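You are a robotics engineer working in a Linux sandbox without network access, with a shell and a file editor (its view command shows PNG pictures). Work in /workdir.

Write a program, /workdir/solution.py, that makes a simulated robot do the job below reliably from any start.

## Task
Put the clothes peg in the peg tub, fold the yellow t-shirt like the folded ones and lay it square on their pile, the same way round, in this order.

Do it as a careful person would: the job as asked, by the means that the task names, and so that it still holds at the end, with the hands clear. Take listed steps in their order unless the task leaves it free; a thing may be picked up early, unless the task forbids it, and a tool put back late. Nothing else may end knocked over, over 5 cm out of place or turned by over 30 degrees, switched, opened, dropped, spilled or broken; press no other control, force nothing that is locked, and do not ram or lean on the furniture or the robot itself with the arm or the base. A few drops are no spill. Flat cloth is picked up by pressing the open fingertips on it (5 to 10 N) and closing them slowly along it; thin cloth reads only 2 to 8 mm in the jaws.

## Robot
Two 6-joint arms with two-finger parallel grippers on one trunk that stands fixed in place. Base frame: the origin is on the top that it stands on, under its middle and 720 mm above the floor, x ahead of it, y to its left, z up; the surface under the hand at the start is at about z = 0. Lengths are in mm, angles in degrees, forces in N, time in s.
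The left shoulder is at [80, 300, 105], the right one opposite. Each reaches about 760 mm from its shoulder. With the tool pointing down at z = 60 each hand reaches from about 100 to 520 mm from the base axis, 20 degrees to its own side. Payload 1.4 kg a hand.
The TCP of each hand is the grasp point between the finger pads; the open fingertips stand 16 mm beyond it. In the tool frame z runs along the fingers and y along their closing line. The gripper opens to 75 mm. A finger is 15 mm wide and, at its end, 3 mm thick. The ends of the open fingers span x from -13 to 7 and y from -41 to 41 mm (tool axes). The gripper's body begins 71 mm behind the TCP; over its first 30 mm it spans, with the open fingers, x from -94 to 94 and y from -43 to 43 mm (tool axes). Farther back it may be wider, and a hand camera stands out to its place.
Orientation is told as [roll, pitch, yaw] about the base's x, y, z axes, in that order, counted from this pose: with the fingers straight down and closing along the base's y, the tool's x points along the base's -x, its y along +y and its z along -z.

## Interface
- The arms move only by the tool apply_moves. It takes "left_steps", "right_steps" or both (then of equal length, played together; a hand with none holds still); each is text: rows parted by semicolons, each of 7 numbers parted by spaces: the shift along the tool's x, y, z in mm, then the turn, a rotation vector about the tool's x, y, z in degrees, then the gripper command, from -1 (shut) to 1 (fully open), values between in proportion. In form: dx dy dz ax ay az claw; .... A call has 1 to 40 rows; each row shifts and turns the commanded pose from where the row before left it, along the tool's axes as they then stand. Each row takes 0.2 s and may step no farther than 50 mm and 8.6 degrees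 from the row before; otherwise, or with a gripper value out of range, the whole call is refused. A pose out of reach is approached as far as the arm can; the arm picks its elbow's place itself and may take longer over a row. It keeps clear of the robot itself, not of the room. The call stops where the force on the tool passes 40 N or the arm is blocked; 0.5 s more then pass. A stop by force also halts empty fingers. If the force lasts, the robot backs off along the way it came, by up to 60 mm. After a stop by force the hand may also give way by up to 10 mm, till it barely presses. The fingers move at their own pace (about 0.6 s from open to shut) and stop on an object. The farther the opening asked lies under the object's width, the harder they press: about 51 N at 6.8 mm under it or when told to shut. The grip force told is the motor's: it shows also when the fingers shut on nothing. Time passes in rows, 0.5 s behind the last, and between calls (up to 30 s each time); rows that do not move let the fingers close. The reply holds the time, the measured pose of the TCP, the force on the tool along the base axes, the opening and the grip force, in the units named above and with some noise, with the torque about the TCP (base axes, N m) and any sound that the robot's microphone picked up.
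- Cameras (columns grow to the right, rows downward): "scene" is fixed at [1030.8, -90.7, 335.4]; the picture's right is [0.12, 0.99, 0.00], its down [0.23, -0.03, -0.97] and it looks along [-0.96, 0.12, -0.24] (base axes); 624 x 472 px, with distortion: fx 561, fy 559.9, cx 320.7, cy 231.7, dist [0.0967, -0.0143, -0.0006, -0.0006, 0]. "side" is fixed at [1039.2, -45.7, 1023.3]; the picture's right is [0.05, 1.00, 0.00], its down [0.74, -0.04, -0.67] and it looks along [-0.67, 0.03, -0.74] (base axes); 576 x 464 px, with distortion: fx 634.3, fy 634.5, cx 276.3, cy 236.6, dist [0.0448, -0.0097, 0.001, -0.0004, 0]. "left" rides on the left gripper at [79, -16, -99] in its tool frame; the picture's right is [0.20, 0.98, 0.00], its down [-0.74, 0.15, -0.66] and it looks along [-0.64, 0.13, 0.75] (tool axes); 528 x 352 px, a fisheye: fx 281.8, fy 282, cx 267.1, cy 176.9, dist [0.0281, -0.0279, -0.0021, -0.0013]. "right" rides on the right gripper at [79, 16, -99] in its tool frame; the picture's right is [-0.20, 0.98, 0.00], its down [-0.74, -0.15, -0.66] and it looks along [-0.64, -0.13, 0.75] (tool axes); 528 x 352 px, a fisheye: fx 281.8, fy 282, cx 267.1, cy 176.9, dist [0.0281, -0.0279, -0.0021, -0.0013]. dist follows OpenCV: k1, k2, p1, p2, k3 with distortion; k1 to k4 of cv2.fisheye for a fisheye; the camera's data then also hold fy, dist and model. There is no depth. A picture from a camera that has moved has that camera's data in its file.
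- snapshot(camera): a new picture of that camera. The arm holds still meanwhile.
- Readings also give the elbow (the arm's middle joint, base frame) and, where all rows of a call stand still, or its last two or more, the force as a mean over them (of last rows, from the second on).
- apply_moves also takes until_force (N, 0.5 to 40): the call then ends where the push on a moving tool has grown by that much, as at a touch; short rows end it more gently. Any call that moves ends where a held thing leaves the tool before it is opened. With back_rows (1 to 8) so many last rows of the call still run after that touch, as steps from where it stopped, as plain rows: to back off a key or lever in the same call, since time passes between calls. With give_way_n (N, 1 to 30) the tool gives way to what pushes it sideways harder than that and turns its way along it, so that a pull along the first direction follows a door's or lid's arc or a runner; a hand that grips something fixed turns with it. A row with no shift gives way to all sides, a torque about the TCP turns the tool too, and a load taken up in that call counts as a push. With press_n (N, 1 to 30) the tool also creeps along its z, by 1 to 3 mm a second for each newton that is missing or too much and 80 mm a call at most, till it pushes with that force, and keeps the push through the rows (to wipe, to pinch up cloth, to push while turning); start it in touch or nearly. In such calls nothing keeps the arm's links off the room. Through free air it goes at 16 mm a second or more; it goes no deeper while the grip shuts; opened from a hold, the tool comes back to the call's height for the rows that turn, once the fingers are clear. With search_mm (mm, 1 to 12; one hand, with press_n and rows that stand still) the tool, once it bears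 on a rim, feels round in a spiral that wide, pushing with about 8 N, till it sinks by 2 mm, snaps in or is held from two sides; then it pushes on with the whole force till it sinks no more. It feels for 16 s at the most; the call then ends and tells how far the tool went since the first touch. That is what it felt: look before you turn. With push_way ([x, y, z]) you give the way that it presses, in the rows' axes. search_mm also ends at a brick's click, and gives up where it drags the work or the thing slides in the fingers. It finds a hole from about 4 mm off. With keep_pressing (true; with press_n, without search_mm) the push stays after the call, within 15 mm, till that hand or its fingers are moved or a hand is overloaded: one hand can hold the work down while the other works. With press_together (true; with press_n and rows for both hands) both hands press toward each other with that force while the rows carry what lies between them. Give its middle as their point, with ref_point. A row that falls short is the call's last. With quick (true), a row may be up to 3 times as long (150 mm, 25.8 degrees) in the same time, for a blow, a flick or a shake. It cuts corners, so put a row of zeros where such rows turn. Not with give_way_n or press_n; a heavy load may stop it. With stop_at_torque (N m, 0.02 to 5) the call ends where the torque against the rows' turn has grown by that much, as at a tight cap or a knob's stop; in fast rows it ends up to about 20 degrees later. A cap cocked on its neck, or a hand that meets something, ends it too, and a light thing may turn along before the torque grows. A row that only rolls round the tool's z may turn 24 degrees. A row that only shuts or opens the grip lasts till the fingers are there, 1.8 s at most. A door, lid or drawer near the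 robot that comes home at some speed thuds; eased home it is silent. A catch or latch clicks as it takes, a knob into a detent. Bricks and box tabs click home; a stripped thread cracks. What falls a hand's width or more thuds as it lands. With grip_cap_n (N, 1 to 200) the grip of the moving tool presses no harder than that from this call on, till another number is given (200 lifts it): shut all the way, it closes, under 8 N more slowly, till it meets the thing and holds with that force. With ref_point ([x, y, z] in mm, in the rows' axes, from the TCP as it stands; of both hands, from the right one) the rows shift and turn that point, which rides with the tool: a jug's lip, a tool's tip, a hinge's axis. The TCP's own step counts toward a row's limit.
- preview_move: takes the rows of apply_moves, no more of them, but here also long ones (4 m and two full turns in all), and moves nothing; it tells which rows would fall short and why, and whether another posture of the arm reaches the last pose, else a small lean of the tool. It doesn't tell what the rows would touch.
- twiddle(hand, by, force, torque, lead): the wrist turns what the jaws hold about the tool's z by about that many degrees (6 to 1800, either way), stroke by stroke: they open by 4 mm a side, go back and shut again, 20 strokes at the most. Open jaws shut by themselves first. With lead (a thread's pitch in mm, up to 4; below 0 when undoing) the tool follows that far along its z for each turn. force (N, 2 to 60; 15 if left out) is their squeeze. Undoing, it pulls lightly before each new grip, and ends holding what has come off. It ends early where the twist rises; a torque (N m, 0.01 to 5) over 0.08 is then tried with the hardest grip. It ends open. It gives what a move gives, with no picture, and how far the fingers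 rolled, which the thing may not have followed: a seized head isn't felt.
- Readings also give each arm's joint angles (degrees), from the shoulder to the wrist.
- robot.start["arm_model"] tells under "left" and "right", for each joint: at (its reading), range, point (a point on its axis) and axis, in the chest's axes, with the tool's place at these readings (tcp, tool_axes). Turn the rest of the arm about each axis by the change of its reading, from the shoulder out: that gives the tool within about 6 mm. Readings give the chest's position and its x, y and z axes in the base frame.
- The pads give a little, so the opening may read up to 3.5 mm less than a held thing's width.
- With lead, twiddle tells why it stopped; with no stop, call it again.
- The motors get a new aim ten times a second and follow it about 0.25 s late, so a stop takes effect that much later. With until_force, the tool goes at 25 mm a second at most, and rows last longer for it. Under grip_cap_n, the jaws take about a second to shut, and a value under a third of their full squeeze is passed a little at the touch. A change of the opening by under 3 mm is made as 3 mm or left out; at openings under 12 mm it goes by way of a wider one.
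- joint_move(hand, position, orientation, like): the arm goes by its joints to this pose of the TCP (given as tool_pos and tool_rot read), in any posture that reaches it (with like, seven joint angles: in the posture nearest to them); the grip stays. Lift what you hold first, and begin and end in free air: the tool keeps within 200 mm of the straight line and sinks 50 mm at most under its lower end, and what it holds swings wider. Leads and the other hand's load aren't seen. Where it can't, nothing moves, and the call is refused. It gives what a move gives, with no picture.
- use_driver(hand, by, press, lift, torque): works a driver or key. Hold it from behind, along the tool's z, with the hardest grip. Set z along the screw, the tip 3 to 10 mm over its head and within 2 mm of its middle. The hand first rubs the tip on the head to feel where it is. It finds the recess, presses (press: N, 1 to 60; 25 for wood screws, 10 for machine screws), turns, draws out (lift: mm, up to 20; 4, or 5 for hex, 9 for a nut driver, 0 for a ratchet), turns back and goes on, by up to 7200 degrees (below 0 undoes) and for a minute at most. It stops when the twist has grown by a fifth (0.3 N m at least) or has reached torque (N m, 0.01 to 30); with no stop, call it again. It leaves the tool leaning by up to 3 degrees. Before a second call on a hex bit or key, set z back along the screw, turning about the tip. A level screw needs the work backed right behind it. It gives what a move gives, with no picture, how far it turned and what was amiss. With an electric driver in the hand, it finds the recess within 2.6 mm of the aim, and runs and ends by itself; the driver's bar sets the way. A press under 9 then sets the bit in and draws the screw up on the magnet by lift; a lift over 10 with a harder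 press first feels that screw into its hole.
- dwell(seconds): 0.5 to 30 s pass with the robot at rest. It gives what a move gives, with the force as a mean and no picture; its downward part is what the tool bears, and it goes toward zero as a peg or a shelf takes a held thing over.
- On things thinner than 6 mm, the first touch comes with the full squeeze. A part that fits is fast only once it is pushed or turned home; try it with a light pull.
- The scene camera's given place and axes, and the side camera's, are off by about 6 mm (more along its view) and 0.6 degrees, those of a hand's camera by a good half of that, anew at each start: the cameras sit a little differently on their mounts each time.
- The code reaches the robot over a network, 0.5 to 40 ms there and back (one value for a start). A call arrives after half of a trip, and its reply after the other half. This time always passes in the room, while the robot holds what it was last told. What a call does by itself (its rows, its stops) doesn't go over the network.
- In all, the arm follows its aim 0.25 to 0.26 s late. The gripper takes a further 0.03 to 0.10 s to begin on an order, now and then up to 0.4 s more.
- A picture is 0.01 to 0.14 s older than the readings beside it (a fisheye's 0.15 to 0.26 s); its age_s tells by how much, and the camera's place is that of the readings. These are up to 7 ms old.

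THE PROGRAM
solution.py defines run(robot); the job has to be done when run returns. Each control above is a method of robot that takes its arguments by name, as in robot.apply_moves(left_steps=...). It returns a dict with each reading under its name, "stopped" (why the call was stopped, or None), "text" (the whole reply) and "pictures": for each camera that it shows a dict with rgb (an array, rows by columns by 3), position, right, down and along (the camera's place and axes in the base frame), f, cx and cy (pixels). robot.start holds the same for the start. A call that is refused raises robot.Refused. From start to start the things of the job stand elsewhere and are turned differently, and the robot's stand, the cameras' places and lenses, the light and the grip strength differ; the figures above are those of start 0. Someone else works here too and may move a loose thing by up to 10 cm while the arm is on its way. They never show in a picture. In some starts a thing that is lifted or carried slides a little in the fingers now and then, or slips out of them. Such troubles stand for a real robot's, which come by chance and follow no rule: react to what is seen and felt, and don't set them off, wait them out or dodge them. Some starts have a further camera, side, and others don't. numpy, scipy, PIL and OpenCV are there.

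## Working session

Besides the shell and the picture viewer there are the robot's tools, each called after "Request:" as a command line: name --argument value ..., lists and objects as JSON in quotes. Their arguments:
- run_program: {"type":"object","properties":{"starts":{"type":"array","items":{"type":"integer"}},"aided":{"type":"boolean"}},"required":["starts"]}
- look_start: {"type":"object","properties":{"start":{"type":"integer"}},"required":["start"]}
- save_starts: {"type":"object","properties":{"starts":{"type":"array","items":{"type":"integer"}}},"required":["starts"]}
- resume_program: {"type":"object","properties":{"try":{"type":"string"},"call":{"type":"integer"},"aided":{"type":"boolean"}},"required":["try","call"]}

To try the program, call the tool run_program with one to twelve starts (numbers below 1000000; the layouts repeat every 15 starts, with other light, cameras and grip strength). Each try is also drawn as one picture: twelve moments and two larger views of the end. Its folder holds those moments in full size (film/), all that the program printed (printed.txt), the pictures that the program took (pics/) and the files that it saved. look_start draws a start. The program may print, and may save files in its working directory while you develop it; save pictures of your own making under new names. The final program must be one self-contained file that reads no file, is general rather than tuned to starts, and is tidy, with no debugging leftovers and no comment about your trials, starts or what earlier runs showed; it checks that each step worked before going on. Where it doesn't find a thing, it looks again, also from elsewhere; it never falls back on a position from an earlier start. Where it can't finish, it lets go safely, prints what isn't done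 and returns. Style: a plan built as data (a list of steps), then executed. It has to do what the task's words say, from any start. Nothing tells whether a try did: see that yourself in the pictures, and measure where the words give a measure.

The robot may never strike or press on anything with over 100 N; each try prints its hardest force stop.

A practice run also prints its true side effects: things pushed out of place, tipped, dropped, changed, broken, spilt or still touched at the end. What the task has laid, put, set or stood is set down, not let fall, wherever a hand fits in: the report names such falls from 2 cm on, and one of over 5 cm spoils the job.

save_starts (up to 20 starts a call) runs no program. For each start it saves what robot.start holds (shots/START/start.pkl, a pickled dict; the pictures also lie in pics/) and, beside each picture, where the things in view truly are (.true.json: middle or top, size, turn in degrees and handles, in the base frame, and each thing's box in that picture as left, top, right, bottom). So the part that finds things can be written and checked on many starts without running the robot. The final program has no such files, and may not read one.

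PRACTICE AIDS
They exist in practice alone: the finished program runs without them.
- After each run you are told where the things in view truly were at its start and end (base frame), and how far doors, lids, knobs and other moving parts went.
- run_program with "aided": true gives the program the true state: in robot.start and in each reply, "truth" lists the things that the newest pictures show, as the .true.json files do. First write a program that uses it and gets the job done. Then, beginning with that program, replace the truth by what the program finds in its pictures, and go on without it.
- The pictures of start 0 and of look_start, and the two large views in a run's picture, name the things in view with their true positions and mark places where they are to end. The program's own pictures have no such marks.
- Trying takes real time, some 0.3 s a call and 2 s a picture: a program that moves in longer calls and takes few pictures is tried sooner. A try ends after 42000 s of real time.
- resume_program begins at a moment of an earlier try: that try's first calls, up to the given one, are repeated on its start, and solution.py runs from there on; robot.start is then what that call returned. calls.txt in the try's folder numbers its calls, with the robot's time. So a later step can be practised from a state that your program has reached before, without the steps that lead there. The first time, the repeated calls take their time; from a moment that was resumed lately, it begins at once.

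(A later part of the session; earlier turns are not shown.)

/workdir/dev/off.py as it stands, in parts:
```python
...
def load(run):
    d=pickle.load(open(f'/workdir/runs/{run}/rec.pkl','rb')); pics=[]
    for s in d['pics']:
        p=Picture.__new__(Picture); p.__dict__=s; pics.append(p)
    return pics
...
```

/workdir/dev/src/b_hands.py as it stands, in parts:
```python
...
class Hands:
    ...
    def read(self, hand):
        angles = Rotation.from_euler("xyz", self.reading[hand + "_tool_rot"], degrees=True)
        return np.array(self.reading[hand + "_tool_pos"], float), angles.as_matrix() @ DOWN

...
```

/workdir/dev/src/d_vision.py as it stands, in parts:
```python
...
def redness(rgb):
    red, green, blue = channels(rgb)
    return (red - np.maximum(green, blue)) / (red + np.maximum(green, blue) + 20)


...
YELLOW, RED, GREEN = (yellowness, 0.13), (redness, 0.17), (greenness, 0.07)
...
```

```bash
cd /workdir; cat dev/src/d_vision.py dev/src/e_shirt.py
```

```text
# ---------------------------------------------------------------- seeing the table

CELL = 2.0
CORNER = np.array([-80.0, -760.0])
GRID = np.stack(np.meshgrid(np.arange(370), np.arange(830), indexing="ij"), -1) * CELL + CORNER
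PEG_HEIGHT, TUB_HEIGHT = 17.0, 50.0


def to_cells(xy):
    return (np.asarray(xy) - CORNER) / CELL


def sample(grid_values, xy):
    cells = np.moveaxis(to_cells(xy), -1, 0)
    return ndimage.map_coordinates(np.float32(grid_values), cells.reshape(2, -1), order=1, mode="nearest").reshape(cells.shape[1:])


def channels(rgb):
    return np.moveaxis(cv2.GaussianBlur(np.float32(rgb), (0, 0), 0.7), -1, 0)


def yellowness(rgb):
    red, green, blue = channels(rgb)
    return (np.minimum(red, green) - blue) / (np.maximum(red, green) + blue + 20)


def redness(rgb):
    red, green, blue = channels(rgb)
    return (red - np.maximum(green, blue)) / (red + np.maximum(green, blue) + 20)


def greenness(rgb):
    red, green, blue = channels(rgb)
    return (green - np.maximum(red, blue)) / (green + np.maximum(red, blue) + 20)


def blueness(rgb):
    red, _, blue = channels(rgb)
    return (blue - red) / (blue + red + 20)


def table_coloured(rgb):
    return (blueness(rgb) > 0.14) & (greenness(rgb) < 0.02)


YELLOW, RED, GREEN = (yellowness, 0.13), (redness, 0.17), (greenness, 0.07)


def from_above(picture, values, z=0.0, steepest=0.5, grid=GRID):
    """A picture's values laid on a level, and where that level is in view."""
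    points = np.dstack([grid, np.broadcast_to(z, grid.shape[:2])])
    pixels = np.float32(picture.project(points))
    seen = cv2.remap(np.float32(picture.free), pixels, None, cv2.INTER_LINEAR) > 0.99
    seen &= picture.position[2] - z > steepest * np.linalg.norm(points - picture.position, axis=-1)
    return cv2.remap(np.float32(values), pixels, None, cv2.INTER_LINEAR), seen


def filled(corners):
    cells = np.int32(np.round(8 * to_cells(corners)[:, ::-1]))
    return cv2.fillPoly(np.zeros(GRID.shape[:2], np.uint8), [cells], 1, shift=3) > 0


def hidden_by(box, eye):
    """The part of the table that a box covers, as seen from a place."""
    foot = box.corners(8)
    corners = np.r_[foot, eye[:2] + (foot - eye[:2]) * eye[2] / max(eye[2] - box.top, 20)]
    return filled(cv2.convexHull(np.float32(corners))[:, 0])


def coloured(pictures, colour, z, beside=None):
    """Where a colour lies on a level: some picture shows it and none the bare table. Also where the table is bare."""
    measure, limit = colour
    shown, bare = np.zeros((2, *GRID.shape[:2]), bool)
    for picture in pictures:
        values, seen = from_above(picture, np.dstack([measure(picture.rgb), table_coloured(picture.rgb)]), z)
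        if beside:
            seen &= ~hidden_by(beside, picture.position)
        shown |= seen & (values[..., 0] > limit)
        bare |= seen & (values[..., 0] <= limit) & (ndimage.maximum_filter(values[..., 1], 7) > 0.5)
    return shown & ~bare, bare


def disc(radius):
    width = 2 * int(radius / CELL) + 1
    return cv2.getStructuringElement(cv2.MORPH_ELLIPSE, (width, width))


def patches(mask, least):
    """The mask's connected parts of at least this area, holes filled, largest first."""
    labels, count = ndimage.label(ndimage.binary_fill_holes(mask))
    areas = np.bincount(labels.ravel(), minlength=count + 1)[1:] * CELL ** 2
    return [labels == index + 1 for index in np.argsort(-areas) if areas[index] >= least]


def find_table(pictures):
    """The rectangle that holds the most blue and the least of anything else."""
    votes = np.zeros(GRID.shape[:2])
    for picture in pictures:
        values, seen = from_above(picture, np.dstack([blueness(picture.rgb), yellowness(picture.rgb)]))
        seen &= values[..., 1] < YELLOW[1]
        near = seen & (np.abs(GRID - [280, 0]).max(-1) < 300) & (values[..., 0] > 0.14)
        if near.sum() > 1000:
            votes += seen * np.sign(values[..., 0] - 0.62 * np.median(values[near, 0]))
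    points, votes = GRID[GRID[..., 0] > 150], np.sign(votes)[GRID[..., 0] > 150]

    def reach(values, weights):
        order = np.argsort(values)
        order = order[values[order] > 0]
        total = np.cumsum(weights[order])
        return values[order][total.argmax()]

    def fit(heading):
        x, y = (points @ unit(heading), points @ unit(heading + 90))
        front = reach(x, votes * (np.abs(y) < 350))
        left, right = (reach(sign * y, votes * (x < front)) for sign in (1, -1))
        box = Box(np.zeros(2), heading, np.array([front + 100, left + right]))
        box.middle = box.point((front - 100) / 2, (left - right) / 2)
        return votes[box.outside(points) < 0].sum(), box

    return max((fit(heading) for heading in np.r_[-6:6.1:0.5]), key=lambda found: found[0])[1]


def find_peg(pictures, table, z=PEG_HEIGHT / 2):
    mask = coloured(pictures, RED, z)[0] & (table.outside(GRID) < 10)
    for patch in patches(cv2.morphologyEx(np.uint8(mask), cv2.MORPH_CLOSE, disc(7)), 400):
        points = GRID[patch]
        along = np.linalg.eigh(np.cov(points.T))[1][:, 1]
        peg = Box(np.zeros(2), bearing(along), np.zeros(2), PEG_HEIGHT)
        local = peg.local(points)
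        peg.middle, peg.size = peg.point((local[:, 0].min() + local[:, 0].max()) / 2, local[:, 1].mean()), np.ptp(local, axis=0)
        if peg.size[0] < 120:
            return peg
    return None


def find_tub(pictures, table):
    mask = coloured(pictures, GREEN, TUB_HEIGHT)[0] & (table.outside(GRID) < 20)
    for patch in patches(cv2.morphologyEx(np.uint8(mask), cv2.MORPH_CLOSE, disc(9)), 6000):
        return Box.round(GRID[cv2.morphologyEx(np.uint8(patch), cv2.MORPH_OPEN, disc(12)) > 0], TUB_HEIGHT)
    return None


def find_pile(pictures, table, top):
    """The yellow patch that is most like a rectangle, headed from the collar to the fold."""
    mask = ndimage.binary_fill_holes(coloured(pictures, YELLOW, top)[0] & (table.outside(GRID) < 10))
    found = [(Box.round(GRID[patch], top), patch.sum() * CELL ** 2)
             for patch in patches(cv2.morphologyEx(np.uint8(mask), cv2.MORPH_OPEN, disc(45)), 25000)]
    if not found:
        return None
    rough = max(found, key=lambda item: item[1] / item[0].size.prod())[0]
    mask = cv2.morphologyEx(np.uint8(mask & (rough.outside(GRID) < 15)), cv2.MORPH_OPEN, disc(10)) > 0
    return Box.round(GRID[mask], top).facing(0)


def level_of(pictures, box):
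    """The height at which two pictures agree best about the print in the middle of a box."""
    grid = box.point(*np.meshgrid(np.r_[-60:100:2.0], np.r_[-70:70:2.0]))
    tints = [blueness(picture.rgb) for picture in pictures]

    def likeness(z):
        (a, seen_a), (b, seen_b) = (from_above(picture, tint, z, grid=grid) for picture, tint in zip(pictures, tints))
        both = seen_a & seen_b
        return np.corrcoef(a[both], b[both])[0, 1] if both.mean() > 0.3 else -1

    return max(np.r_[10:150:1.0], key=likeness)


# ---------------------------------------------------------------- seeing the shirt

# Half of a t-shirt's outline: from the collar's top toward the hem, and out from the middle line.
PATTERN = np.array([[20, 0], [15, 33], [0, 54], [37, 161], [113, 272], [196, 210], [175, 170], [483, 174], [483, 0]], float)
EDGES = ("neck", "neck", "shoulder", "sleeve", "cuff", "armpit", "side", "hem")
TELLING = dict(neck=1.5, shoulder=1.0, sleeve=0.8, cuff=0.6, armpit=0.6, side=0.2, hem=0.15)
LENGTH, HALF_WIDTH = PATTERN[-2]
PRINT = np.array([140.0, 0.0])


def pattern_points():
    """Points along the outline, their outward normals, the edges that they lie on and their sides."""
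    rows = []
    for start, end, edge in zip(PATTERN, PATTERN[1:], EDGES):
        count = int(np.ceil(norm(end - start) / 12))
        for share in (np.arange(count) + 0.5) / count:
            rows += [((start + share * (end - start)) * [1, side], unit(bearing(end - start) + 90) * [1, side], edge, side)
                     for side in (1, -1)]
    return [np.array(column) for column in zip(*rows)]


POINTS, NORMALS, EDGE_OF, SIDE_OF = pattern_points()
WEIGHTS = np.array([TELLING[edge] for edge in EDGE_OF]) / sum(TELLING[edge] for edge in EDGE_OF)
OUTLINE = np.r_[PATTERN, PATTERN[-2:0:-1] * [1, -1]]


class Cloth:
    """The shirt's silhouette on the table."""

    def __init__(self, pictures, table, pile, z=3.0):
        shown, self.bare = coloured(pictures, YELLOW, z, beside=pile)
        near = np.abs(table.local(GRID)[..., 1]) < table.size[1] / 2
        found = patches(cv2.morphologyEx(np.uint8(shown & near), cv2.MORPH_OPEN, disc(3)), 8000)
        if not found:
            raise Trouble("the t-shirt isn't to be seen")
        self.mask = found[0]
        self.printed = self.mask & ~shown
        self.depth = ndimage.gaussian_filter(
            CELL * (ndimage.distance_transform_edt(self.mask) - ndimage.distance_transform_edt(~self.mask)), 1.0)
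        self.slope = np.gradient(ndimage.gaussian_filter(self.depth, 2.5), CELL)
        cells = max(cv2.findContours(np.uint8(self.mask), cv2.RETR_EXTERNAL, cv2.CHAIN_APPROX_NONE)[0], key=len)[:, 0, ::-1]
        self.rim = cells * CELL + CORNER

    def inward(self, xy):
        slope = np.stack([sample(part, xy) for part in self.slope], -1)
        return slope / (np.linalg.norm(slope, axis=-1, keepdims=True) + 1e-9)

    def nearest(self, xy):
        return self.rim[np.linalg.norm(self.rim - xy, axis=1).argmin()]

    def around(self, xy, radius):
        """The middle of the cloth within a radius."""
        points = GRID[self.mask]
        return points[np.linalg.norm(points - xy, axis=1) < radius].mean(0)

    def crossing(self, start, toward, reach=400):
        """Where a line from a point on the cloth leaves it."""
        line = start + np.r_[0:reach:1.0][:, None] * unit(toward)
        return line[np.argmax(np.r_[sample(self.depth, line)[:-1] < 0, True])]

    def agreement(self, poses, slack=8.0):
        """For poses (x, y, heading) of the pattern, how well each of its points lies on the silhouette's edge."""
        cos, sin = unit(poses[..., 2:])
        turned = [np.stack([v[:, 0] * cos - v[:, 1] * sin, v[:, 0] * sin + v[:, 1] * cos], -1) for v in (POINTS, NORMALS)]
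        points = turned[0] + poses[..., None, :2]
        facing = np.maximum(-(self.inward(points) * turned[1]).sum(-1), 0)
        return facing ** 2 / (1 + (sample(self.depth, points) / slack) ** 2)

    def lie(self):
        """The pattern's best pose, as a frame at the collar's top headed to the hem, and how well it fits."""
        rim = self.rim[::5]
        outward = np.degrees(np.arctan2(*-self.inward(rim).T[::-1]))
        poses = []
        for index in np.flatnonzero(np.isin(EDGE_OF, ("shoulder", "sleeve"))).reshape(-1, 2)[2::5].ravel():
            heading = outward - bearing(NORMALS[index])
            poses.append(np.c_[rim - norm(POINTS[index]) * unit(heading + bearing(POINTS[index])).T, heading])
        poses = np.concatenate(poses)
        found = []
        for pose in poses[np.argsort(-self.agreement(poses, 14) @ WEIGHTS)[:12]]:
            fit = optimize.minimize(lambda p: -self.agreement(p) @ WEIGHTS, pose, method="Nelder-Mead", options=dict(
                initial_simplex=pose + np.r_[np.zeros((1, 3)), np.diag([8, 8, 3])], xatol=0.3, fatol=0.002))
            frame = Box(fit.x[:2], wrap(fit.x[2]), np.zeros(2))
            inside = cv2.dilate(np.uint8(filled(frame.point(*OUTLINE.T))), disc(15)) > 0
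            found.append((frame, -fit.fun - 0.5 * np.mean(~inside[self.mask])))
        return max(found, key=lambda item: item[1])

    def matched(self, frame, edges, side=None, slack=10.0):
        """How well some edges of the pattern lie on the silhouette's edge, from 0 to 1."""
        chosen = np.isin(EDGE_OF, edges) & (side is None or SIDE_OF == side)
        return self.agreement(np.r_[frame.middle, frame.heading], slack)[chosen].mean()

    def chest_up(self, frame):
        near = np.linalg.norm(GRID - frame.point(*PRINT), axis=-1) < 55
        return (self.printed & near).sum() * CELL ** 2 > 600
```

```bash
cd /workdir; cat dev/src/f_job.py dev/src/g_spread.py
```

```text
# ---------------------------------------------------------------- the job

SIDE = dict(left=1, right=-1)
# Joint readings, alike for both arms.
LOOK = np.array([-15, -12, 93, 74, 31, 78.0])
ASIDE = np.array([-40, -20, 70, 70, 90, 0.0])
SURVEY = ([-4, 13, 39, 36, 34, -103], [20, 28, 30, 80, 94, -107], [17, 10, 79, 83, 99, -88], [60, -29, 120, 72, 146, -109],
          [52, -36, 84, 59, 124, 110], [-55, -32, 74, 82, 91, 106], [-4, 30, 65, 81, 49, 96], LOOK)
FAST = dict(quick=True, speed=500)
BRISK = dict(quick=True, speed=300)
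HELD = 0.25  # mm between the jaws that tell of cloth


@dataclass
class Nip:
    """A pinch at an edge: one finger stands on the cloth, the other sweeps the edge up to it."""
    edge: np.ndarray
    inward: float
    heading: float  # of the ridge between the jaws, at right angles to `inward`
    depth: float = 26.0
    z: float = 0.0


class Robot:
    """What the hands can do, and what they have seen."""

    def __init__(self, robot):
        self.hands = Hands(robot)
        self.table = self.pile = self.tub_home = None
        self.middle = 0.0  # y of the line on which the shirt is folded

    def go(self, holding=(), **options):
        """Moves the hands named in the options; those in `holding` have to hold cloth after it."""
        ways = {hand: options.pop(hand) for hand in HANDS if hand in options}
        if not self.hands.move(ways, **options):
            raise Trouble(f"a move was cut short ({self.hands.reading['stopped'] or 'out of reach'})")
        for hand in holding:
            if self.hands.opening(hand) < HELD:
                raise Trouble(f"the {hand} hand holds no cloth")

    def go_both(self, pairs, **options):
        self.go(**dict(zip(HANDS, zip(*pairs))), **options)

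    def view(self, hand, spot, height, offset=(0.0, 0.0), **more):
        joints = self.hands.vantage(hand, spot, height, self.table, offset)
        self.go(**{hand: [Way(joints=joints, **more)]}, rest=1, **FAST)
        return self.hands.picture(hand)

    def overlook(self, hands=HANDS):
        turned = {hand: LOOK - [SIDE[hand] * self.middle / 6, 0, 0, 0, 0, 0] for hand in hands}
        self.go(**{hand: [Way(joints=turned[hand], opening=OPEN)] for hand in hands}, rest=1, **FAST)
        return [self.hands.picture(hand) for hand in hands]

    def cloth(self, hands=HANDS, z=3.0):
        return Cloth(self.overlook(hands), self.table, self.pile, z)

    def stance(self, hand, nip):
        """The heading, tilt and lean for a nip that the arm reaches with its elbow well bent."""
        arm, side = self.hands.arms[hand], np.sign(wrap(nip.inward - nip.heading))
        turned, tilt, lean = np.meshgrid(np.r_[-60:61:5.0], np.r_[-20:56:2.5], np.r_[0:37:4.0])
        turned, tilt, lean = turned.ravel(), tilt.ravel(), lean.ravel()
        tools = tool_axes(nip.heading + turned, tilt, side * lean)
        cost = np.abs(turned) + turned ** 2 / 40 + 0.4 * np.abs(tilt) + np.maximum(lean - 12, 3 * (12 - lean))
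        for z in nip.z, nip.z + 70:
            joints, margin = arm.inverse(at_height(nip.edge, z) - tools @ TIP, tools)
            cost += 30 * np.maximum(MARGIN + 2 - margin, 0) + 4 * np.maximum(42 - joints[:, 2] - arm.crook, 0)
        best = cost.argmin()
        return nip.heading + turned[best], tilt[best], side * lean[best], cost[best]

    def nip(self, force=8.0, **nips):
        """Takes hold of the cloth's edge with one hand or both; gives each hand's heading and tilt."""
        stances = {hand: self.stance(hand, nip)[:3] for hand, nip in nips.items()}

        def ways(*stages):
            listed = {}
            for hand, nip in nips.items():
                tool = tool_axes(*stances[hand])
                inward = unit(stances[hand][0] + 90 * np.sign(wrap(nip.inward - nip.heading)))
                listed[hand] = []
                for z, opening, more in stages:
                    opening = nip.depth + 14 if opening is None else opening
                    xy = nip.edge + inward * (nip.depth - opening / 2 - 2)
                    listed[hand].append(Way(at_height(xy, nip.z + z + dip(tool, opening)), tool, opening, **more))
            return listed

        self.go(**ways((120, None, {}), (75, None, {})), **FAST)
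        self.go(**ways((38, None, {})))
        self.go(**ways((15, None, {})), fine=True)
        self.go(**ways((2, None, dict(press=force - 1, rows=2)), (1, 12, dict(press=force, rows=3)), (0, 4, dict(press=force))),
                holding=nips, fine=True, touching=True)
        return {hand: stance[:2] for hand, stance in stances.items()}

    def let_go(self, hands=HANDS, away=(0.0, 0.0), opening=32.0, up=90.0):
        self.go(**{hand: [Way(opening=opening), self.hands.shifted(hand, at_height(np.multiply(away, [1, SIDE[hand]]), up))]
                   for hand in hands}, **BRISK)

    def tauten(self, pair, spans):
        """Draws the hands apart, span by span, till the cloth holds them back; gives their distance."""
        for span in spans:
            self.go_both([pair(span)], holding=HANDS, touching=True, speed=150)
            got = norm(self.hands.tip("left") - self.hands.tip("right"))
            if span - got > 15:
                break
        return got


def look_round(job):
    """Checks the arms against their cameras and finds the table."""
    hands, pictures = job.hands, []
    job.go(**{hand: [hands.shifted(hand, [0, 0, 130])] for hand in HANDS})
    for joints in SURVEY:
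        job.go(left=[Way(joints=joints)], right=[Way(joints=joints)], rest=2, **FAST)
        pictures += [hands.picture(hand) for hand in HANDS]
    calibrate(hands.arms, pictures)
    job.table = find_table(pictures)
    job.pictures = pictures


def find_the_pile(job):
    rough = job.pile or find_pile(job.pictures, job.table, 40.0)
    if rough is None:
        raise Trouble("the pile of folded t-shirts isn't to be seen")
    spot = at_height(rough.middle, rough.top)
    pictures = [job.view("left", spot, 370, offset) for offset in ((60, -90), (0, 0))]
    job.pile = find_pile(pictures, job.table, level_of(pictures, rough))
    if job.pile is None:
        raise Trouble("the pile of folded t-shirts isn't to be seen")
    job.middle = min(0.0, job.pile.corners()[:, 1].min() - 230)
    job.go(left=[Way(joints=LOOK)], **FAST)


def spot(job, hand, find, rough, what):
    """Looks at a thing from above, first where it is thought to be, then over the rest of the table."""
    spots = [] if rough is None else [(rough.middle, 280)]
    for xy, height in spots + [((300, y), 450) for y in (-200, -400, 0)]:
        found = find([job.view(hand, at_height(xy, 0), height)], job.table)
        if found and norm(found.middle - xy) > 45:
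            found = find([job.view(hand, at_height(found.middle, 0), 280)], job.table)
        if found:
            return found
    raise Trouble(f"the {what} isn't to be seen")


def handy(job, hand, xy, heading, period):
    """The heading, of those that are as good, that suits the wrist best."""
    azimuth = job.hands.arms[hand].azimuth(xy)
    return azimuth + wrap(heading - azimuth, period)


def in_tub(peg, tub):
    return peg is not None and tub.outside(peg.middle) < -15


def put_peg_in_tub(job):
    hands, hand = job.hands, "right"
    tub = spot(job, hand, find_tub, find_tub(job.pictures, job.table), "peg tub")
    peg = spot(job, hand, find_peg, find_peg(job.pictures, job.table), "clothes peg")
    if not in_tub(peg, tub):
        for _ in range(3):
            tool = tool_axes(handy(job, hand, peg.middle, peg.heading, 180))
            tool = hands.arms[hand].within_reach(at_height(peg.middle, 60), tool)[1]
            job.go(**{hand: [Way(at_height(peg.middle, z), tool, 60) for z in (130, 65)]}, rest=1, **FAST)
            before, peg = peg, find_peg([hands.picture(hand)], job.table)
            if peg and norm(peg.middle - before.middle) < 12:
                peg = before
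                break
            peg = spot(job, hand, find_peg, peg or before, "clothes peg")
        job.go(**{hand: [Way(at_height(peg.middle, 35), tool)]})
        job.go(**{hand: [Way(at_height(peg.middle, 3 + dip(tool, 50)), tool)]}, fine=True, speed=120)
        job.go(**{hand: [Way(opening=0)]}, grip_cap_n=15, touching=True)
        job.go(**{hand: [hands.shifted(hand, [0, 0, 110])]})
        if hands.opening(hand) < 4:
            raise Trouble("the clothes peg isn't in the hand")
        tub = spot(job, hand, find_tub, tub, "peg tub")
        tool = tool_axes(handy(job, hand, tub.middle, tub.heading, 90))
        tool = hands.arms[hand].within_reach(at_height(tub.middle, 60), tool)[1]
        job.go(**{hand: [Way(at_height(tub.middle, 130), tool)]}, **BRISK)
        job.go(**{hand: [Way(at_height(tub.middle, 75), tool)]})
        job.go(**{hand: [Way(at_height(tub.middle, 9 + dip(tool, 40)), tool)]}, fine=True, speed=120)
        job.go(**{hand: [Way(opening=42), Way(at_height(tub.middle, 110), tool)]}, grip_cap_n=200)
    check_peg(job, tub)


def check_peg(job, tub):
    job.tub = spot(job, "right", find_tub, tub, "peg tub")
    if not in_tub(find_peg([job.hands.picture("right")], job.table), job.tub):
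        raise Trouble("the clothes peg isn't in the tub")


def carry_tub(job, goal):
    """Carries the tub by a wall, and sets it down on a goal."""
    hands, hand, tub = job.hands, "right", job.tub
    goal, arm = goal.facing(tub.heading), hands.arms[hand]

    def grip(box, wall, flip, z, **more):
        return way(box.middle + (tub.size.mean() / 2 - 2) * unit(box.heading + wall), z, box.heading + wall + flip, **more)

    def ease(choice):
        ways = [grip(box, *choice, 45) for box in (tub, goal)]
        joints, margin = arm.inverse(np.array([w.tip - w.tool @ TIP for w in ways]), np.array([w.tool for w in ways]))
        return min(margin.min(), 25) - np.abs(joints[:, 5]).max() / 20

    choice = max(((wall, flip) for wall in (0, 90, 180, 270) for flip in (90, -90)), key=ease)
    job.go(**{hand: [grip(tub, *choice, 140, opening=36)]}, **FAST)
    job.go(**{hand: [grip(tub, *choice, 75)]})
    job.go(**{hand: [grip(tub, *choice, 28)]}, fine=True, speed=120)
    job.go(**{hand: [Way(opening=0)]}, grip_cap_n=25, touching=True)
    if hands.opening(hand) < HELD:
        raise Trouble("the peg tub isn't in the hand")
    job.go(**{hand: [grip(tub, *choice, 42), grip(goal, *choice, 42)]}, speed=150)
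    job.go(**{hand: [grip(goal, *choice, 27)]}, speed=80, fine=True, touching=True)
    job.go(**{hand: [Way(opening=30), grip(goal, *choice, 130)]}, grip_cap_n=200)
    check_peg(job, goal)
    if norm(job.tub.middle - goal.middle) > 20 or abs(wrap(job.tub.heading - goal.heading, 90)) > 15:
        raise Trouble("the peg tub doesn't stand where it should")


def make_room(job):
    """Sets the tub aside, in the table's front right corner."""
    corner = replace(job.table, middle=job.table.corners(-70)[1])
    job.tub_home = job.tub_home or job.tub
    if norm(job.tub.middle - corner.middle) > 25:
        carry_tub(job, corner)


def put_tub_back(job):
    job.tub = spot(job, "right", find_tub, job.tub, "peg tub")
    if norm(job.tub.middle - job.tub_home.middle) > 15 or abs(wrap(job.tub.heading - job.tub_home.heading, 90)) > 10:
        carry_tub(job, job.tub_home)


# ---------------------------------------------------------------- spreading the shirt

def front(job, y=0.0):
    """The x of the table's front edge."""
    return np.interp(y, *job.table.corners()[1:3].T[::-1])


def corner_nip(job, hand, cloth, corner, depth):
    inward = bearing(cloth.around(corner, 55) - corner)
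    return Nip(corner, inward, handy(job, hand, corner, inward + 90, 180), depth)


def hang_by_corner(job, cloth, corner):
    """The left hand lifts the shirt by a corner and draws it out into a band, the lowest corner at its end."""
    hands = job.hands
    job.go(right=[Way(joints=ASIDE)], **FAST)
    nip = corner_nip(job, "left", cloth, corner, 38)
    heading = job.nip(left=nip)["left"][0]
    start = hands.tip("left")[:2]
    x = min(330, front(job) - 130)
    job.go(left=[hands.aloft("left", start, 130, heading), hands.aloft("left", (start + [x, 0]) / 2, 370, heading / 2),
                 hands.aloft("left", (x, -70), 590, 0)], holding=["left"], rest=2, **BRISK)
    job.go(left=[hands.aloft("left", (x, y), z, 0) for y, z in ((-40, 490), (110, 320), (290, 140))], holding=["left"], **BRISK)


def take_lowest_corner(job):
    cloth = job.cloth(["right"])
    corner = cloth.rim[np.linalg.norm(cloth.rim - job.hands.tip("left")[:2] - [0, 300], axis=1).argmax()]
    return job.nip(right=corner_nip(job, "right", cloth, corner, 28))["right"][0]


def lay_by_diagonal(job, heading):
    """Held from a sleeve to the far corner of the hem, the shirt is laid down shoulders first."""
    hands, slant = job.hands, 25.0
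    ahead, aside = unit(slant), unit(slant - 90)
    end = np.array([min(430, front(job) - 35), min(320, job.pile.corners()[:, 1].min() - 50)])
    start = end - 275 * ahead
    x, y = max(start[0], 270), start[1] - 235

    def level(span):
        return hands.aloft("left", (x + 40, y + span / 2), 380, 0), hands.aloft("right", (x + 40, y - span / 2), 380, 0)

    def pair(run, left_z, right_z, apart=470.0):
        return (hands.aloft("left", start + run * ahead, left_z, slant),
                hands.aloft("right", start + run * ahead + apart * aside, right_z, slant))

    job.go_both([(hands.aloft("left", hands.tip("left"), 240, 0), hands.aloft("right", hands.tip("right"), 160, heading)),
                 level(400)], holding=HANDS, **BRISK)
    span = job.tauten(level, (440, 470, 500, 530))
    if span < 495:
        raise Trouble("the hands don't hold the t-shirt by opposite corners")
    job.go_both([pair(0, 290, 465)], rest=3, **BRISK)
    last = (hands.aloft("left", end, 22, slant), hands.aloft("right", (front(job) - 10, end[1] - 430), 170, slant))
    job.go_both([pair(10, 250, 425), pair(75, 185, 360), pair(170, 100, 275, 465), last], holding=HANDS, quick=True, speed=220)
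    drop = (front(job) - 60, end[1] - 400)
    job.go(left=[Way(opening=40), hands.shifted("left", [20, 10, 100]), Way()],
           right=[Way(), hands.aloft("right", drop, 70, slant), Way(opening=40)], **BRISK)
    job.let_go(["right"], opening=40)


def lay_by_shoulders(job, cloth, frame, out=180.0):
    """Taken up beside the shoulder seams, the shirt is laid on its chest, the collar toward the robot."""
    hands, nips = job.hands, {}
    down = np.interp(out, PATTERN[2:5, 1], PATTERN[2:5, 0])
    for hand, side in SIDE.items():
        inward = frame.heading - side * 28
        nips[hand] = Nip(cloth.nearest(frame.point(down, side * out)), inward, inward - side * 90)
    stances = job.nip(**nips)
    tips = {hand: hands.tip(hand)[:2] for hand in HANDS}
    x = min(555, front(job) + 20)

    def pair(x, z, span, heading=95.0):
        return tuple(hands.aloft(hand, (x, job.middle + side * span / 2), z, -side * heading) for hand, side in SIDE.items())

    span = norm(tips["left"] - tips["right"])
    job.go_both([tuple(hands.aloft(hand, tips[hand], 110, stances[hand][0]) for hand in HANDS),
                 pair(400, 320, span - 25), pair(x, 480, span - 15)], holding=HANDS, **BRISK)
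    span = job.tauten(lambda span: pair(x, 480, span), span + np.r_[10:130:15]) - 4
    last = 60 + down + 22
    job.go_both([pair(x, 440, span), pair(x - 65, 370, span, 100), pair(350, 235, span, 115), pair(last + 85, 100, span, 125),
                 pair(last + 15, 38, span, 128), pair(last, 14, span, 128)], holding=HANDS, quick=True, speed=220)
    job.let_go(away=(-5, 0))
```

```bash
cd /workdir; cat dev/dbg.py dev/harness.py dev/mk.py dev/x1.py dev/off.py dev/show.py; ls runs | tail -30; ls runs/036_start45 runs/036_start45/*
```

```text
import time, pickle, sys
LOG=open('log.txt','w'); T0=time.time(); THINGS={}; NCALL=[0]; REC=[]; CL=[]
def say(*a): print(*a,file=LOG,flush=True)
def I(v): return str(np.round(np.array(v,float)).astype(int).tolist()).replace(' ','')
def note(r):
    for t in r.get('truth') or []:
        n=t['name']
        if n.startswith('folded'): n+=str(int(t['centre'][2]//21))
        THINGS[n]=t
class Spy:
    def __init__(s,robot,start=None): s.r=robot; s.start=start or robot.start; s.Refused=robot.Refused; note(robot.start)
    def __getattr__(s,n):
        def f(**k):
            r=getattr(s.r,n)(**k); NCALL[0]+=1; note(r); return r
        return f
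_move=Hands.move
def move(self,ways,*a,**k):
    t=self.reading['clock']; ok=_move(self,ways,*a,**k); L=self.reading; s=THINGS.get('yellow t-shirt'); f=sys._getframe(1)
    while f.f_code.co_name in('go','go_both'): f=f.f_back
    def one(h):
        p,R=self.pose(h); y=R[:,1]; w=[w for w in ways[h] if w.tip is not None]
        return f"|{h[0]} {I(self.tip(h))}"+(f"e{I(self.tip(h)-w[-1].tip)}" if w else '')+f" h{self.heading(h):.0f} t{np.degrees(np.arccos(-R[2,2])):.0f} lv{np.degrees(np.arcsin(y[2])):.0f} F{I(L[h+'_ft_force'])} op{L[h+'_opening']}"
    say(f"[{NCALL[0]} {time.time()-T0:.0f}s {L['clock']:.0f}+{L['clock']-t:.1f}] {f.f_code.co_name}",L['stopped'] or '',*[x[:150] for x in L['text'].split('\n') if not x.startswith(('stops so far','left_','right_','left joints','right joints','chest','clock'))],*[one(h) for h in ways],*(['T',I(np.array(s['own_corners']+[s['neck']]))] if s and f.f_code.co_name in('overlook','view','tauten') else []))
    if f.f_code.co_name.startswith(SNAP) and ok: snap(self)
    return ok
SNAP=()
Hands.move=move
_pic=Hands.picture
def picture(self,hand):
    p=_pic(self,hand); p.call=NCALL[0]; p.truth=dict(THINGS); REC.append(p); return p
Hands.picture=picture
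def dump(job):
    pickle.dump(dict(pics=[p.__dict__ for p in REC],errors={h:job.hands.arms[h].errors for h in HANDS},boxes={k:v.__dict__ for k,v in job.__dict__.items() if isinstance(v,Box)}),open('rec.pkl','wb'))
def snap(hands):
    try: hands.robot.snapshot(camera='side')
    except Exception as e: hands.robot.snapshot(camera='scene')

# ---- dev harness: steps with saved states
RESUME=None
def pack(v): return ('Box',v.__dict__) if isinstance(v,Box) else v
def unpack(v): return Box(**v[1]) if isinstance(v,tuple) and len(v)==2 and isinstance(v[0],str) and v[0]=='Box' else v
def save_state(job,name):
    h=job.hands
    st=dict(start={k:v for k,v in h.robot.start.items() if k in('arm_model','chest position')},errors={k:a.errors for k,a in h.arms.items()},
            command=h.command,settled=h.settled,lag=h.lag,aperture=h.aperture,mounts=h.mounts,ncall=NCALL[0],things=dict(THINGS),
            attrs={k:pack(v) for k,v in job.__dict__.items() if k not in('hands','pics','pictures')})
    pickle.dump(st,open(f'state_{NCALL[0]:03d}_{name}.pkl','wb'))
def make_job(robot,cls):
    if RESUME is None: return cls(Spy(robot))
    import base64,zlib
    st=pickle.loads(zlib.decompress(base64.b64decode(RESUME))); THINGS.update(st['things']); NCALL[0]=st['ncall']
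    spy=Spy(robot,{**st['start'],**robot.start,'pictures':{h:dict(rgb=0,position=[0]*3,right=[0]*3,down=[0]*3,along=[0]*3,f=1,cx=1,cy=1) for h in HANDS}})
    if 'left_tool_pos' not in spy.start: spy.start.update({k:v for k,v in robot.dwell(seconds=0.5).items() if k!='pictures'}); NCALL[0]+=1; note(spy.start)
    job=cls(spy); h=job.hands
    for k in HANDS: h.arms[k].errors=st['errors'][k]
    h.command,h.settled,h.lag,h.aperture,h.mounts=st['command'],st['settled'],st['lag'],st['aperture'],st['mounts']; job.__dict__.update({k:unpack(v) for k,v in st['attrs'].items()})
    return job
def play(robot,steps):
    job=make_job(robot,Robot)
    try:
        for f in steps:
            say('==',f.__name__); f(job); save_state(job,f.__name__)
    except Exception:
        import traceback; say('FAILED',traceback.format_exc()[-700:])
    finally: dump(job)
# usage: mk.py exp.py[,more.py] "step1 step2 ..." [run_dir_name step_name]
import sys,glob,base64,zlib
src=''.join(open(f).read() for f in sorted(glob.glob('/workdir/dev/src/*.py')))
src+=open('/workdir/dev/dbg.py').read()+open('/workdir/dev/harness.py').read()
for f in sys.argv[1].split(','): src+=open('/workdir/dev/'+f).read()
if len(sys.argv)>3:
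    f=sorted(glob.glob(f'/workdir/runs/{sys.argv[3]}/state_*_{sys.argv[4]}.pkl'))[-1]
    src+=f"\nRESUME={base64.b64encode(zlib.compress(open(f,'rb').read())).decode()!r}\n"
    print('resume',sys.argv[3],'call',int(f.split('state_')[1].split('_')[0]))
src+=f"\ndef run(robot): play(robot,[{','.join(sys.argv[2].split())}])\n"
open('/workdir/solution.py','w').write(src)
compile(src,'s','exec')

SNAP=('hang_by','lay_by')
def report(job):
    say('table',I(job.table.corners()[1:3]),'pile',I(job.pile.middle),round(job.pile.heading),I(job.pile.size),job.pile.top,'middle',job.middle,'truth',[(I(t['centre']),t['yaw']-90) for n,t in THINGS.items() if n.endswith('shirt2')])
def first(job):
    cloth=job.cloth(); hang_by_corner(job,cloth,cloth.rim[cloth.rim[:,1].argmin()])
def second(job):
    job.h=take_lowest_corner(job)
def diagonal(job): lay_by_diagonal(job,job.h)
def shoulders(job):
    cloth=job.cloth(); frame,score=cloth.lie(); say('fit',I(frame.middle),round(frame.heading),round(score,2),cloth.chest_up(frame))
    if score<.25 or abs(frame.heading)>70: raise Trouble('no fit')
    lay_by_shoulders(job,cloth,frame)
def see(job):
    cloth=job.cloth(); frame,score=cloth.lie(); say('fit',I(frame.middle),round(frame.heading),round(score,2),cloth.chest_up(frame))
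import glob,pickle,sys,os
exec(''.join(open(f).read() for f in sorted(glob.glob('/workdir/dev/src/*.py'))))
def load(run):
    d=pickle.load(open(f'/workdir/runs/{run}/rec.pkl','rb')); pics=[]
    for s in d['pics']:
        p=Picture.__new__(Picture); p.__dict__=s; pics.append(p)
    return pics
def ortho(pics,x0=40,x1=640,y0=-340,y1=340,z=3,res=1.0,marks=True,each=False):
    X,Y=np.meshgrid(np.arange(x0,x1,res),np.arange(y0,y1,res),indexing='ij'); P=np.dstack([X,Y,np.full(X.shape,z)])
    out=np.zeros((*X.shape,3),np.uint8); best=np.full(X.shape,1e9)
    for p in pics:
        px=np.float32(p.project(P)); s=cv2.remap(np.float32(p.free),px,None,cv2.INTER_LINEAR)>.99
        d=np.linalg.norm(P-p.position,axis=-1); d=d*d/(p.position[2]-z); s&=d<best; best[s]=d[s]
        out[s]=cv2.remap(p.rgb,px,None,cv2.INTER_CUBIC)[s]
    im=out[...,::-1].copy(); c=lambda q:(int((q[1]-y0)/res),int((q[0]-x0)/res))
    for x in range(0,701,100):
        for y in range(-700,801,100): cv2.circle(im,c((x,y)),2,(255,255,255) if x!=300 and y else (0,0,0),-1)
    t=getattr(pics[-1],'truth',{}).get('yellow t-shirt')
    if t and marks:
        for i,q in enumerate(t['own_corners']+[t['neck']]): cv2.circle(im,c(q),3,(0,0,255),-1); cv2.putText(im,str(i),c(q),0,.5,(0,0,255))
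    return im
# show.py run n_ortho patterns...   (side pictures are cropped; H from env)
exec(open('/workdir/dev/off.py').read())
run=sys.argv[1]
if run=='last': run=sorted(os.listdir('/workdir/runs'))[-1]
p=load(run); ims=[]
for pat in sys.argv[3:]:
    skip=int(pat.split(':')[1]) if ':' in pat else 0; pat=pat.split(':')[0]
    L=[cv2.imread(f) for f in sorted(glob.glob(f'/workdir/runs/{run}/pics/*{pat}.png')) if '/000_' not in f][skip:]
    ims+=[i[int(.15*len(i)):int(.9*len(i)),int(.1*i.shape[1]):] if pat=='side' else i for i in L]
groups=[]
for q in p:
    if groups and q.call==groups[-1][-1].call+1: groups[-1].append(q)
    else: groups.append([q])
n=int(sys.argv[2]); O=[ortho(g,20,620,-340,400,res=1.2) for g in groups[-n:]] if n else []
H=int(os.environ.get('H',330))
ims=[cv2.resize(i,(int(i.shape[1]*H/i.shape[0]),H),interpolation=cv2.INTER_AREA) for i in ims+O]
rows=[[]]
for i in ims:
    if sum(j.shape[1] for j in rows[-1])+i.shape[1]>2000: rows.append([])
    rows[-1].append(i)
rows=[np.hstack(r) for r in rows]; W=max(r.shape[1] for r in rows)
cv2.imwrite('/workdir/view/a.png',np.vstack([np.pad(r,((0,0),(0,W-r.shape[1]),(0,0))) for r in rows]))
021_start12
022_start12
023_start12
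024_start12
025_start12
026_start12
027_start12
028_start12
029_start12
030_start12
031_start12
032_start12
033_start12
034_start12
035_start30
035_start31
035_start32
035_start33
035_start34
035_start35
035_start36
035_start37
035_start38
035_start39
035_start40
035_start44
036_start45
036_start51
036_start52
036_start55
runs/036_start45/calls.txt
runs/036_start45/film.png
runs/036_start45/log.txt
runs/036_start45/printed.txt
runs/036_start45/rec.pkl
runs/036_start45/solution.py
runs/036_start45/state_025_look_round.pkl
runs/036_start45/state_030_find_the_pile.pkl
runs/036_start45/state_030_report.pkl

runs/036_start45:
calls.txt
film
film.png
log.txt
pics
printed.txt
rec.pkl
solution.py
state_025_look_round.pkl
state_030_find_the_pile.pkl
state_030_report.pkl

runs/036_start45/film:
00_0s.png
01_5s.png
02_11s.png
03_17s.png
04_26s.png
05_33s.png
06_33s.png
07_39s.png
08_44s.png
09_50s.png
10_56s.png
11_56s.png

runs/036_start45/pics:
000_left.json
000_left.png
000_right.json
000_right.png
000_scene.json
000_scene.png
000_side.json
000_side.png
003_left.json
003_left.png
004_right.json
004_right.png
007_left.json
007_left.png
008_right.json
008_right.png
010_left.json
010_left.png
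011_right.json
011_right.png
013_left.json
013_left.png
014_right.json
014_right.png
017_left.json
017_left.png
018_right.json
018_right.png
020_left.json
020_left.png
021_right.json
021_right.png
023_left.json
023_left.png
024_right.json
024_right.png
027_left.json
027_left.png
028_right.json
028_right.png
031_left.json
031_left.png
033_left.json
033_left.png
036_right.json
036_right.png
039_right.json
039_right.png
041_right.json
041_right.png
043_right.json
043_right.png
045_right.json
045_right.png
048_right.json
048_right.png
050_right.json
050_right.png
052_right.json
052_right.png
055_right.json
055_right.png
057_right.json
057_right.png
059_right.json
059_right.png
062_right.json
062_right.png
064_right.json
064_right.png
066_right.json
066_right.png
068_right.json
068_right.png
071_right.json
071_right.png
```

```bash
cd /workdir; cat runs/036_start45/log.txt | cut -c1-220; cat > dev/t1.py <<'EOF'
exec(open('/workdir/dev/off.py').read())
ims=[]
for run,idx in (('036_start45',range(18,24)),('036_start52',range(18,27))):
    p=load(run); print(run,len(p),[q.call for q in p])
    for i in idx:
        if i<len(p):
            q=p[i]; im=q.rgb[...,::-1].copy(); im[~q.free]//=2
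            red=redness(q.rgb)>RED[1]; 
            cs=cv2.findContours(np.uint8(red),cv2.RETR_LIST,cv2.CHAIN_APPROX_NONE)[0]; cv2.drawContours(im,cs,-1,(255,255,255),1)
            cv2.putText(im,f'{run[-2:]} {q.call}',(5,20),0,.6,(255,255,255),2); ims.append(im)
while len(ims)%4: ims.append(ims[0]*0)
cv2.imwrite('/workdir/view/a.png',np.vstack([np.hstack(ims[i:i+4]) for i in range(0,len(ims),4)]))
EOF
python3 dev/t1.py
```

```text
== look_round
[1 1s 1+1.2] look_round  |l [401,296,227]e[1,0,-1] h-0 t21 lv-1 F[-2,0,-3] op75.0 |r [400,-296,233]e[1,0,-2] h0 t21 lv0 F[4,-1,3] op75.0
[2 2s 4+2.3] look_round  |l [511,204,571] h125 t91 lv76 F[3,0,4] op75.0 |r [510,-203,575] h-126 t90 lv-76 F[-2,0,-3] op75.0
[5 4s 5+1.5] look_round  |l [542,178,341] h-132 t42 lv39 F[-1,1,0] op75.0 |r [544,-174,347] h132 t43 lv-39 F[0,-1,2] op75.0
[8 7s 7+1.6] look_round  |l [410,264,184] h-105 t11 lv8 F[2,0,2] op75.0 |r [403,-265,171] h105 t11 lv-6 F[-3,0,-5] op75.0
[11 9s 8+1.5] look_round  |l [305,221,258] h-160 t58 lv1 F[-1,-2,1] op75.0 |r [305,-217,259] h161 t58 lv-1 F[3,-2,2] op75.0
[14 12s 11+3.2] look_round  |l [261,148,465] h104 t75 lv-73 F[1,0,-1] op75.0 |r [260,-149,465] h-106 t75 lv73 F[1,-1,-1] op75.0
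[17 15s 13+1.8] look_round  |l [207,458,417] h172 t56 lv-53 F[-1,0,-7] op75.0 |r [208,-460,415] h-175 t56 lv53 F[3,2,-2] op75.0
[20 17s 15+2.0] look_round  |l [489,176,180] h98 t40 lv1 F[2,0,0] op75.0 |r [489,-182,179] h-98 t40 lv-1 F[1,0,0] op75.0
[23 19s 17+1.5] look_round  |l [343,192,334] h98 t62 lv-35 F[0,-1,0] op75.0 |r [341,-196,338] h-97 t62 lv36 F[0,1,1] op75.0
== find_the_pile
[26 38s 26+9.1] view  |l [234,514,274] h177 t27 lv-22 F[1,-3,-4] op75.0 T [[351,266,6],[332,216,2],[285,267,1],[324,91,7],[266,191,2]]
[28 39s 27+0.9] view  |l [197,564,267] h193 t28 lv-10 F[2,0,2] op75.0 T [[351,266,6],[332,216,2],[285,267,1],[324,91,7],[266,191,2]]
[30 41s 28+1.9] find_the_pile  |l [343,193,334] h97 t62 lv-35 F[-2,-2,-3] op75.0
== report
table [[544,-360],[534,826]] pile [225,581] 9 [224,202] 59.0 middle 0.0 truth [('[222,584,52]', 11.0)]
== put_peg_in_tub
[31 43s 30+2.0] view  |r [273,-248,141] h-100 t25 lv5 F[2,-1,2] op75.0 T [[351,266,6],[332,216,2],[285,267,1],[324,91,7],[266,191,2]]
[33 45s 33+2.1] view  |r [426,-114,141] h-94 t26 lv6 F[-2,0,-1] op75.0 T [[351,266,6],[332,216,2],[285,267,1],[324,91,7],[266,191,2]]
[35 46s 34+1.4] view  |r [284,-216,318] h-119 t42 lv23 F[-2,1,0] op75.0 T [[351,266,6],[332,216,2],[285,267,1],[324,91,7],[266,191,2]]
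[37 48s 35+1.4] view  |r [431,-114,138] h-94 t25 lv4 F[1,0,-1] op75.0 T [[351,266,6],[332,216,2],[285,267,1],[324,91,7],[266,191,2]]
[39 49s 37+1.5] view  |r [267,-410,317] h-167 t43 lv22 F[2,2,0] op75.0 T [[351,266,6],[332,216,2],[285,267,1],[324,91,7],[266,191,2]]
[41 51s 38+1.6] view  |r [433,-134,138] h-82 t25 lv5 F[3,-1,0] op75.0 T [[351,266,6],[332,216,2],[285,267,1],[324,91,7],[266,191,2]]
[43 52s 40+1.4] view  |r [294,-20,319] h-81 t36 lv20 F[-1,-1,-2] op75.0 T [[351,266,6],[332,216,2],[285,267,1],[324,91,7],[266,191,2]]
[45 54s 41+1.4] view  |r [436,-111,140] h-94 t25 lv6 F[-3,0,0] op75.0 T [[351,266,6],[332,216,2],[285,267,1],[324,91,7],[266,191,2]]
[47 55s 44+2.4] put_peg_in_tub  |r [411,-95,64]e[-2,1,-1] h62 t0 lv0 F[9,5,2] op60.0
[49 57s 45+1.6] view  |r [402,-55,137] h152 t24 lv2 F[2,1,-1] op60.0 T [[351,266,6],[332,216,2],[285,267,1],[324,91,7],[266,191,2]]
[51 59s 48+3.2] view  |r [279,-222,317] h-119 t41 lv23 F[1,0,0] op60.0 T [[351,266,6],[332,216,2],[285,267,1],[324,91,7],[266,191,2]]
[53 61s 50+1.4] view  |r [429,-115,137] h-94 t25 lv5 F[-6,0,-4] op60.0 T [[351,266,6],[332,216,2],[285,267,1],[324,91,7],[266,191,2]]
[55 62s 52+1.8] view  |r [266,-410,315] h-167 t42 lv21 F[2,4,-4] op60.0 T [[351,266,6],[332,216,2],[285,267,1],[324,91,7],[266,191,2]]
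[57 64s 53+1.6] view  |r [425,-127,132] h-82 t25 lv5 F[1,-1,-1] op60.0 T [[351,266,6],[332,216,2],[285,267,1],[324,91,7],[266,191,2]]
[59 65s 55+1.4] view  |r [294,-22,321] h-81 t36 lv20 F[-4,-2,-6] op60.0 T [[351,266,6],[332,216,2],[285,267,1],[324,91,7],[266,191,2]]
[61 66s 56+1.4] view  |r [426,-112,141] h-94 t25 lv6 F[1,0,1] op60.0 T [[351,266,6],[332,216,2],[285,267,1],[324,91,7],[266,191,2]]
FAILED Traceback (most recent call last):
  File "solution.py", line 1272, in play
    say('==',f.__name__); f(job); save_state(job,f.__name__)
                          ~^^^^^
  File "solution.py", line 1062, in put_peg_in_tub
    peg = spot(job, hand, find_peg, peg or before, "clothes peg")
  File "solution.py", line 1036, in spot
    raise Trouble(f"the {what} isn't to be seen")
<run_path>.Trouble: the clothes peg isn't to be seen

036_start45 34 [3, 4, 6, 7, 9, 10, 12, 13, 15, 16, 18, 19, 21, 22, 24, 25, 27, 29, 32, 34, 36, 38, 40, 42, 44, 46, 48, 50, 52, 54, 56, 58, 60, 62]
036_start52 27 [3, 4, 6, 7, 9, 10, 12, 13, 15, 16, 18, 19, 21, 22, 24, 25, 27, 29, 32, 34, 36, 38, 40, 46, 48, 50, 52]
```

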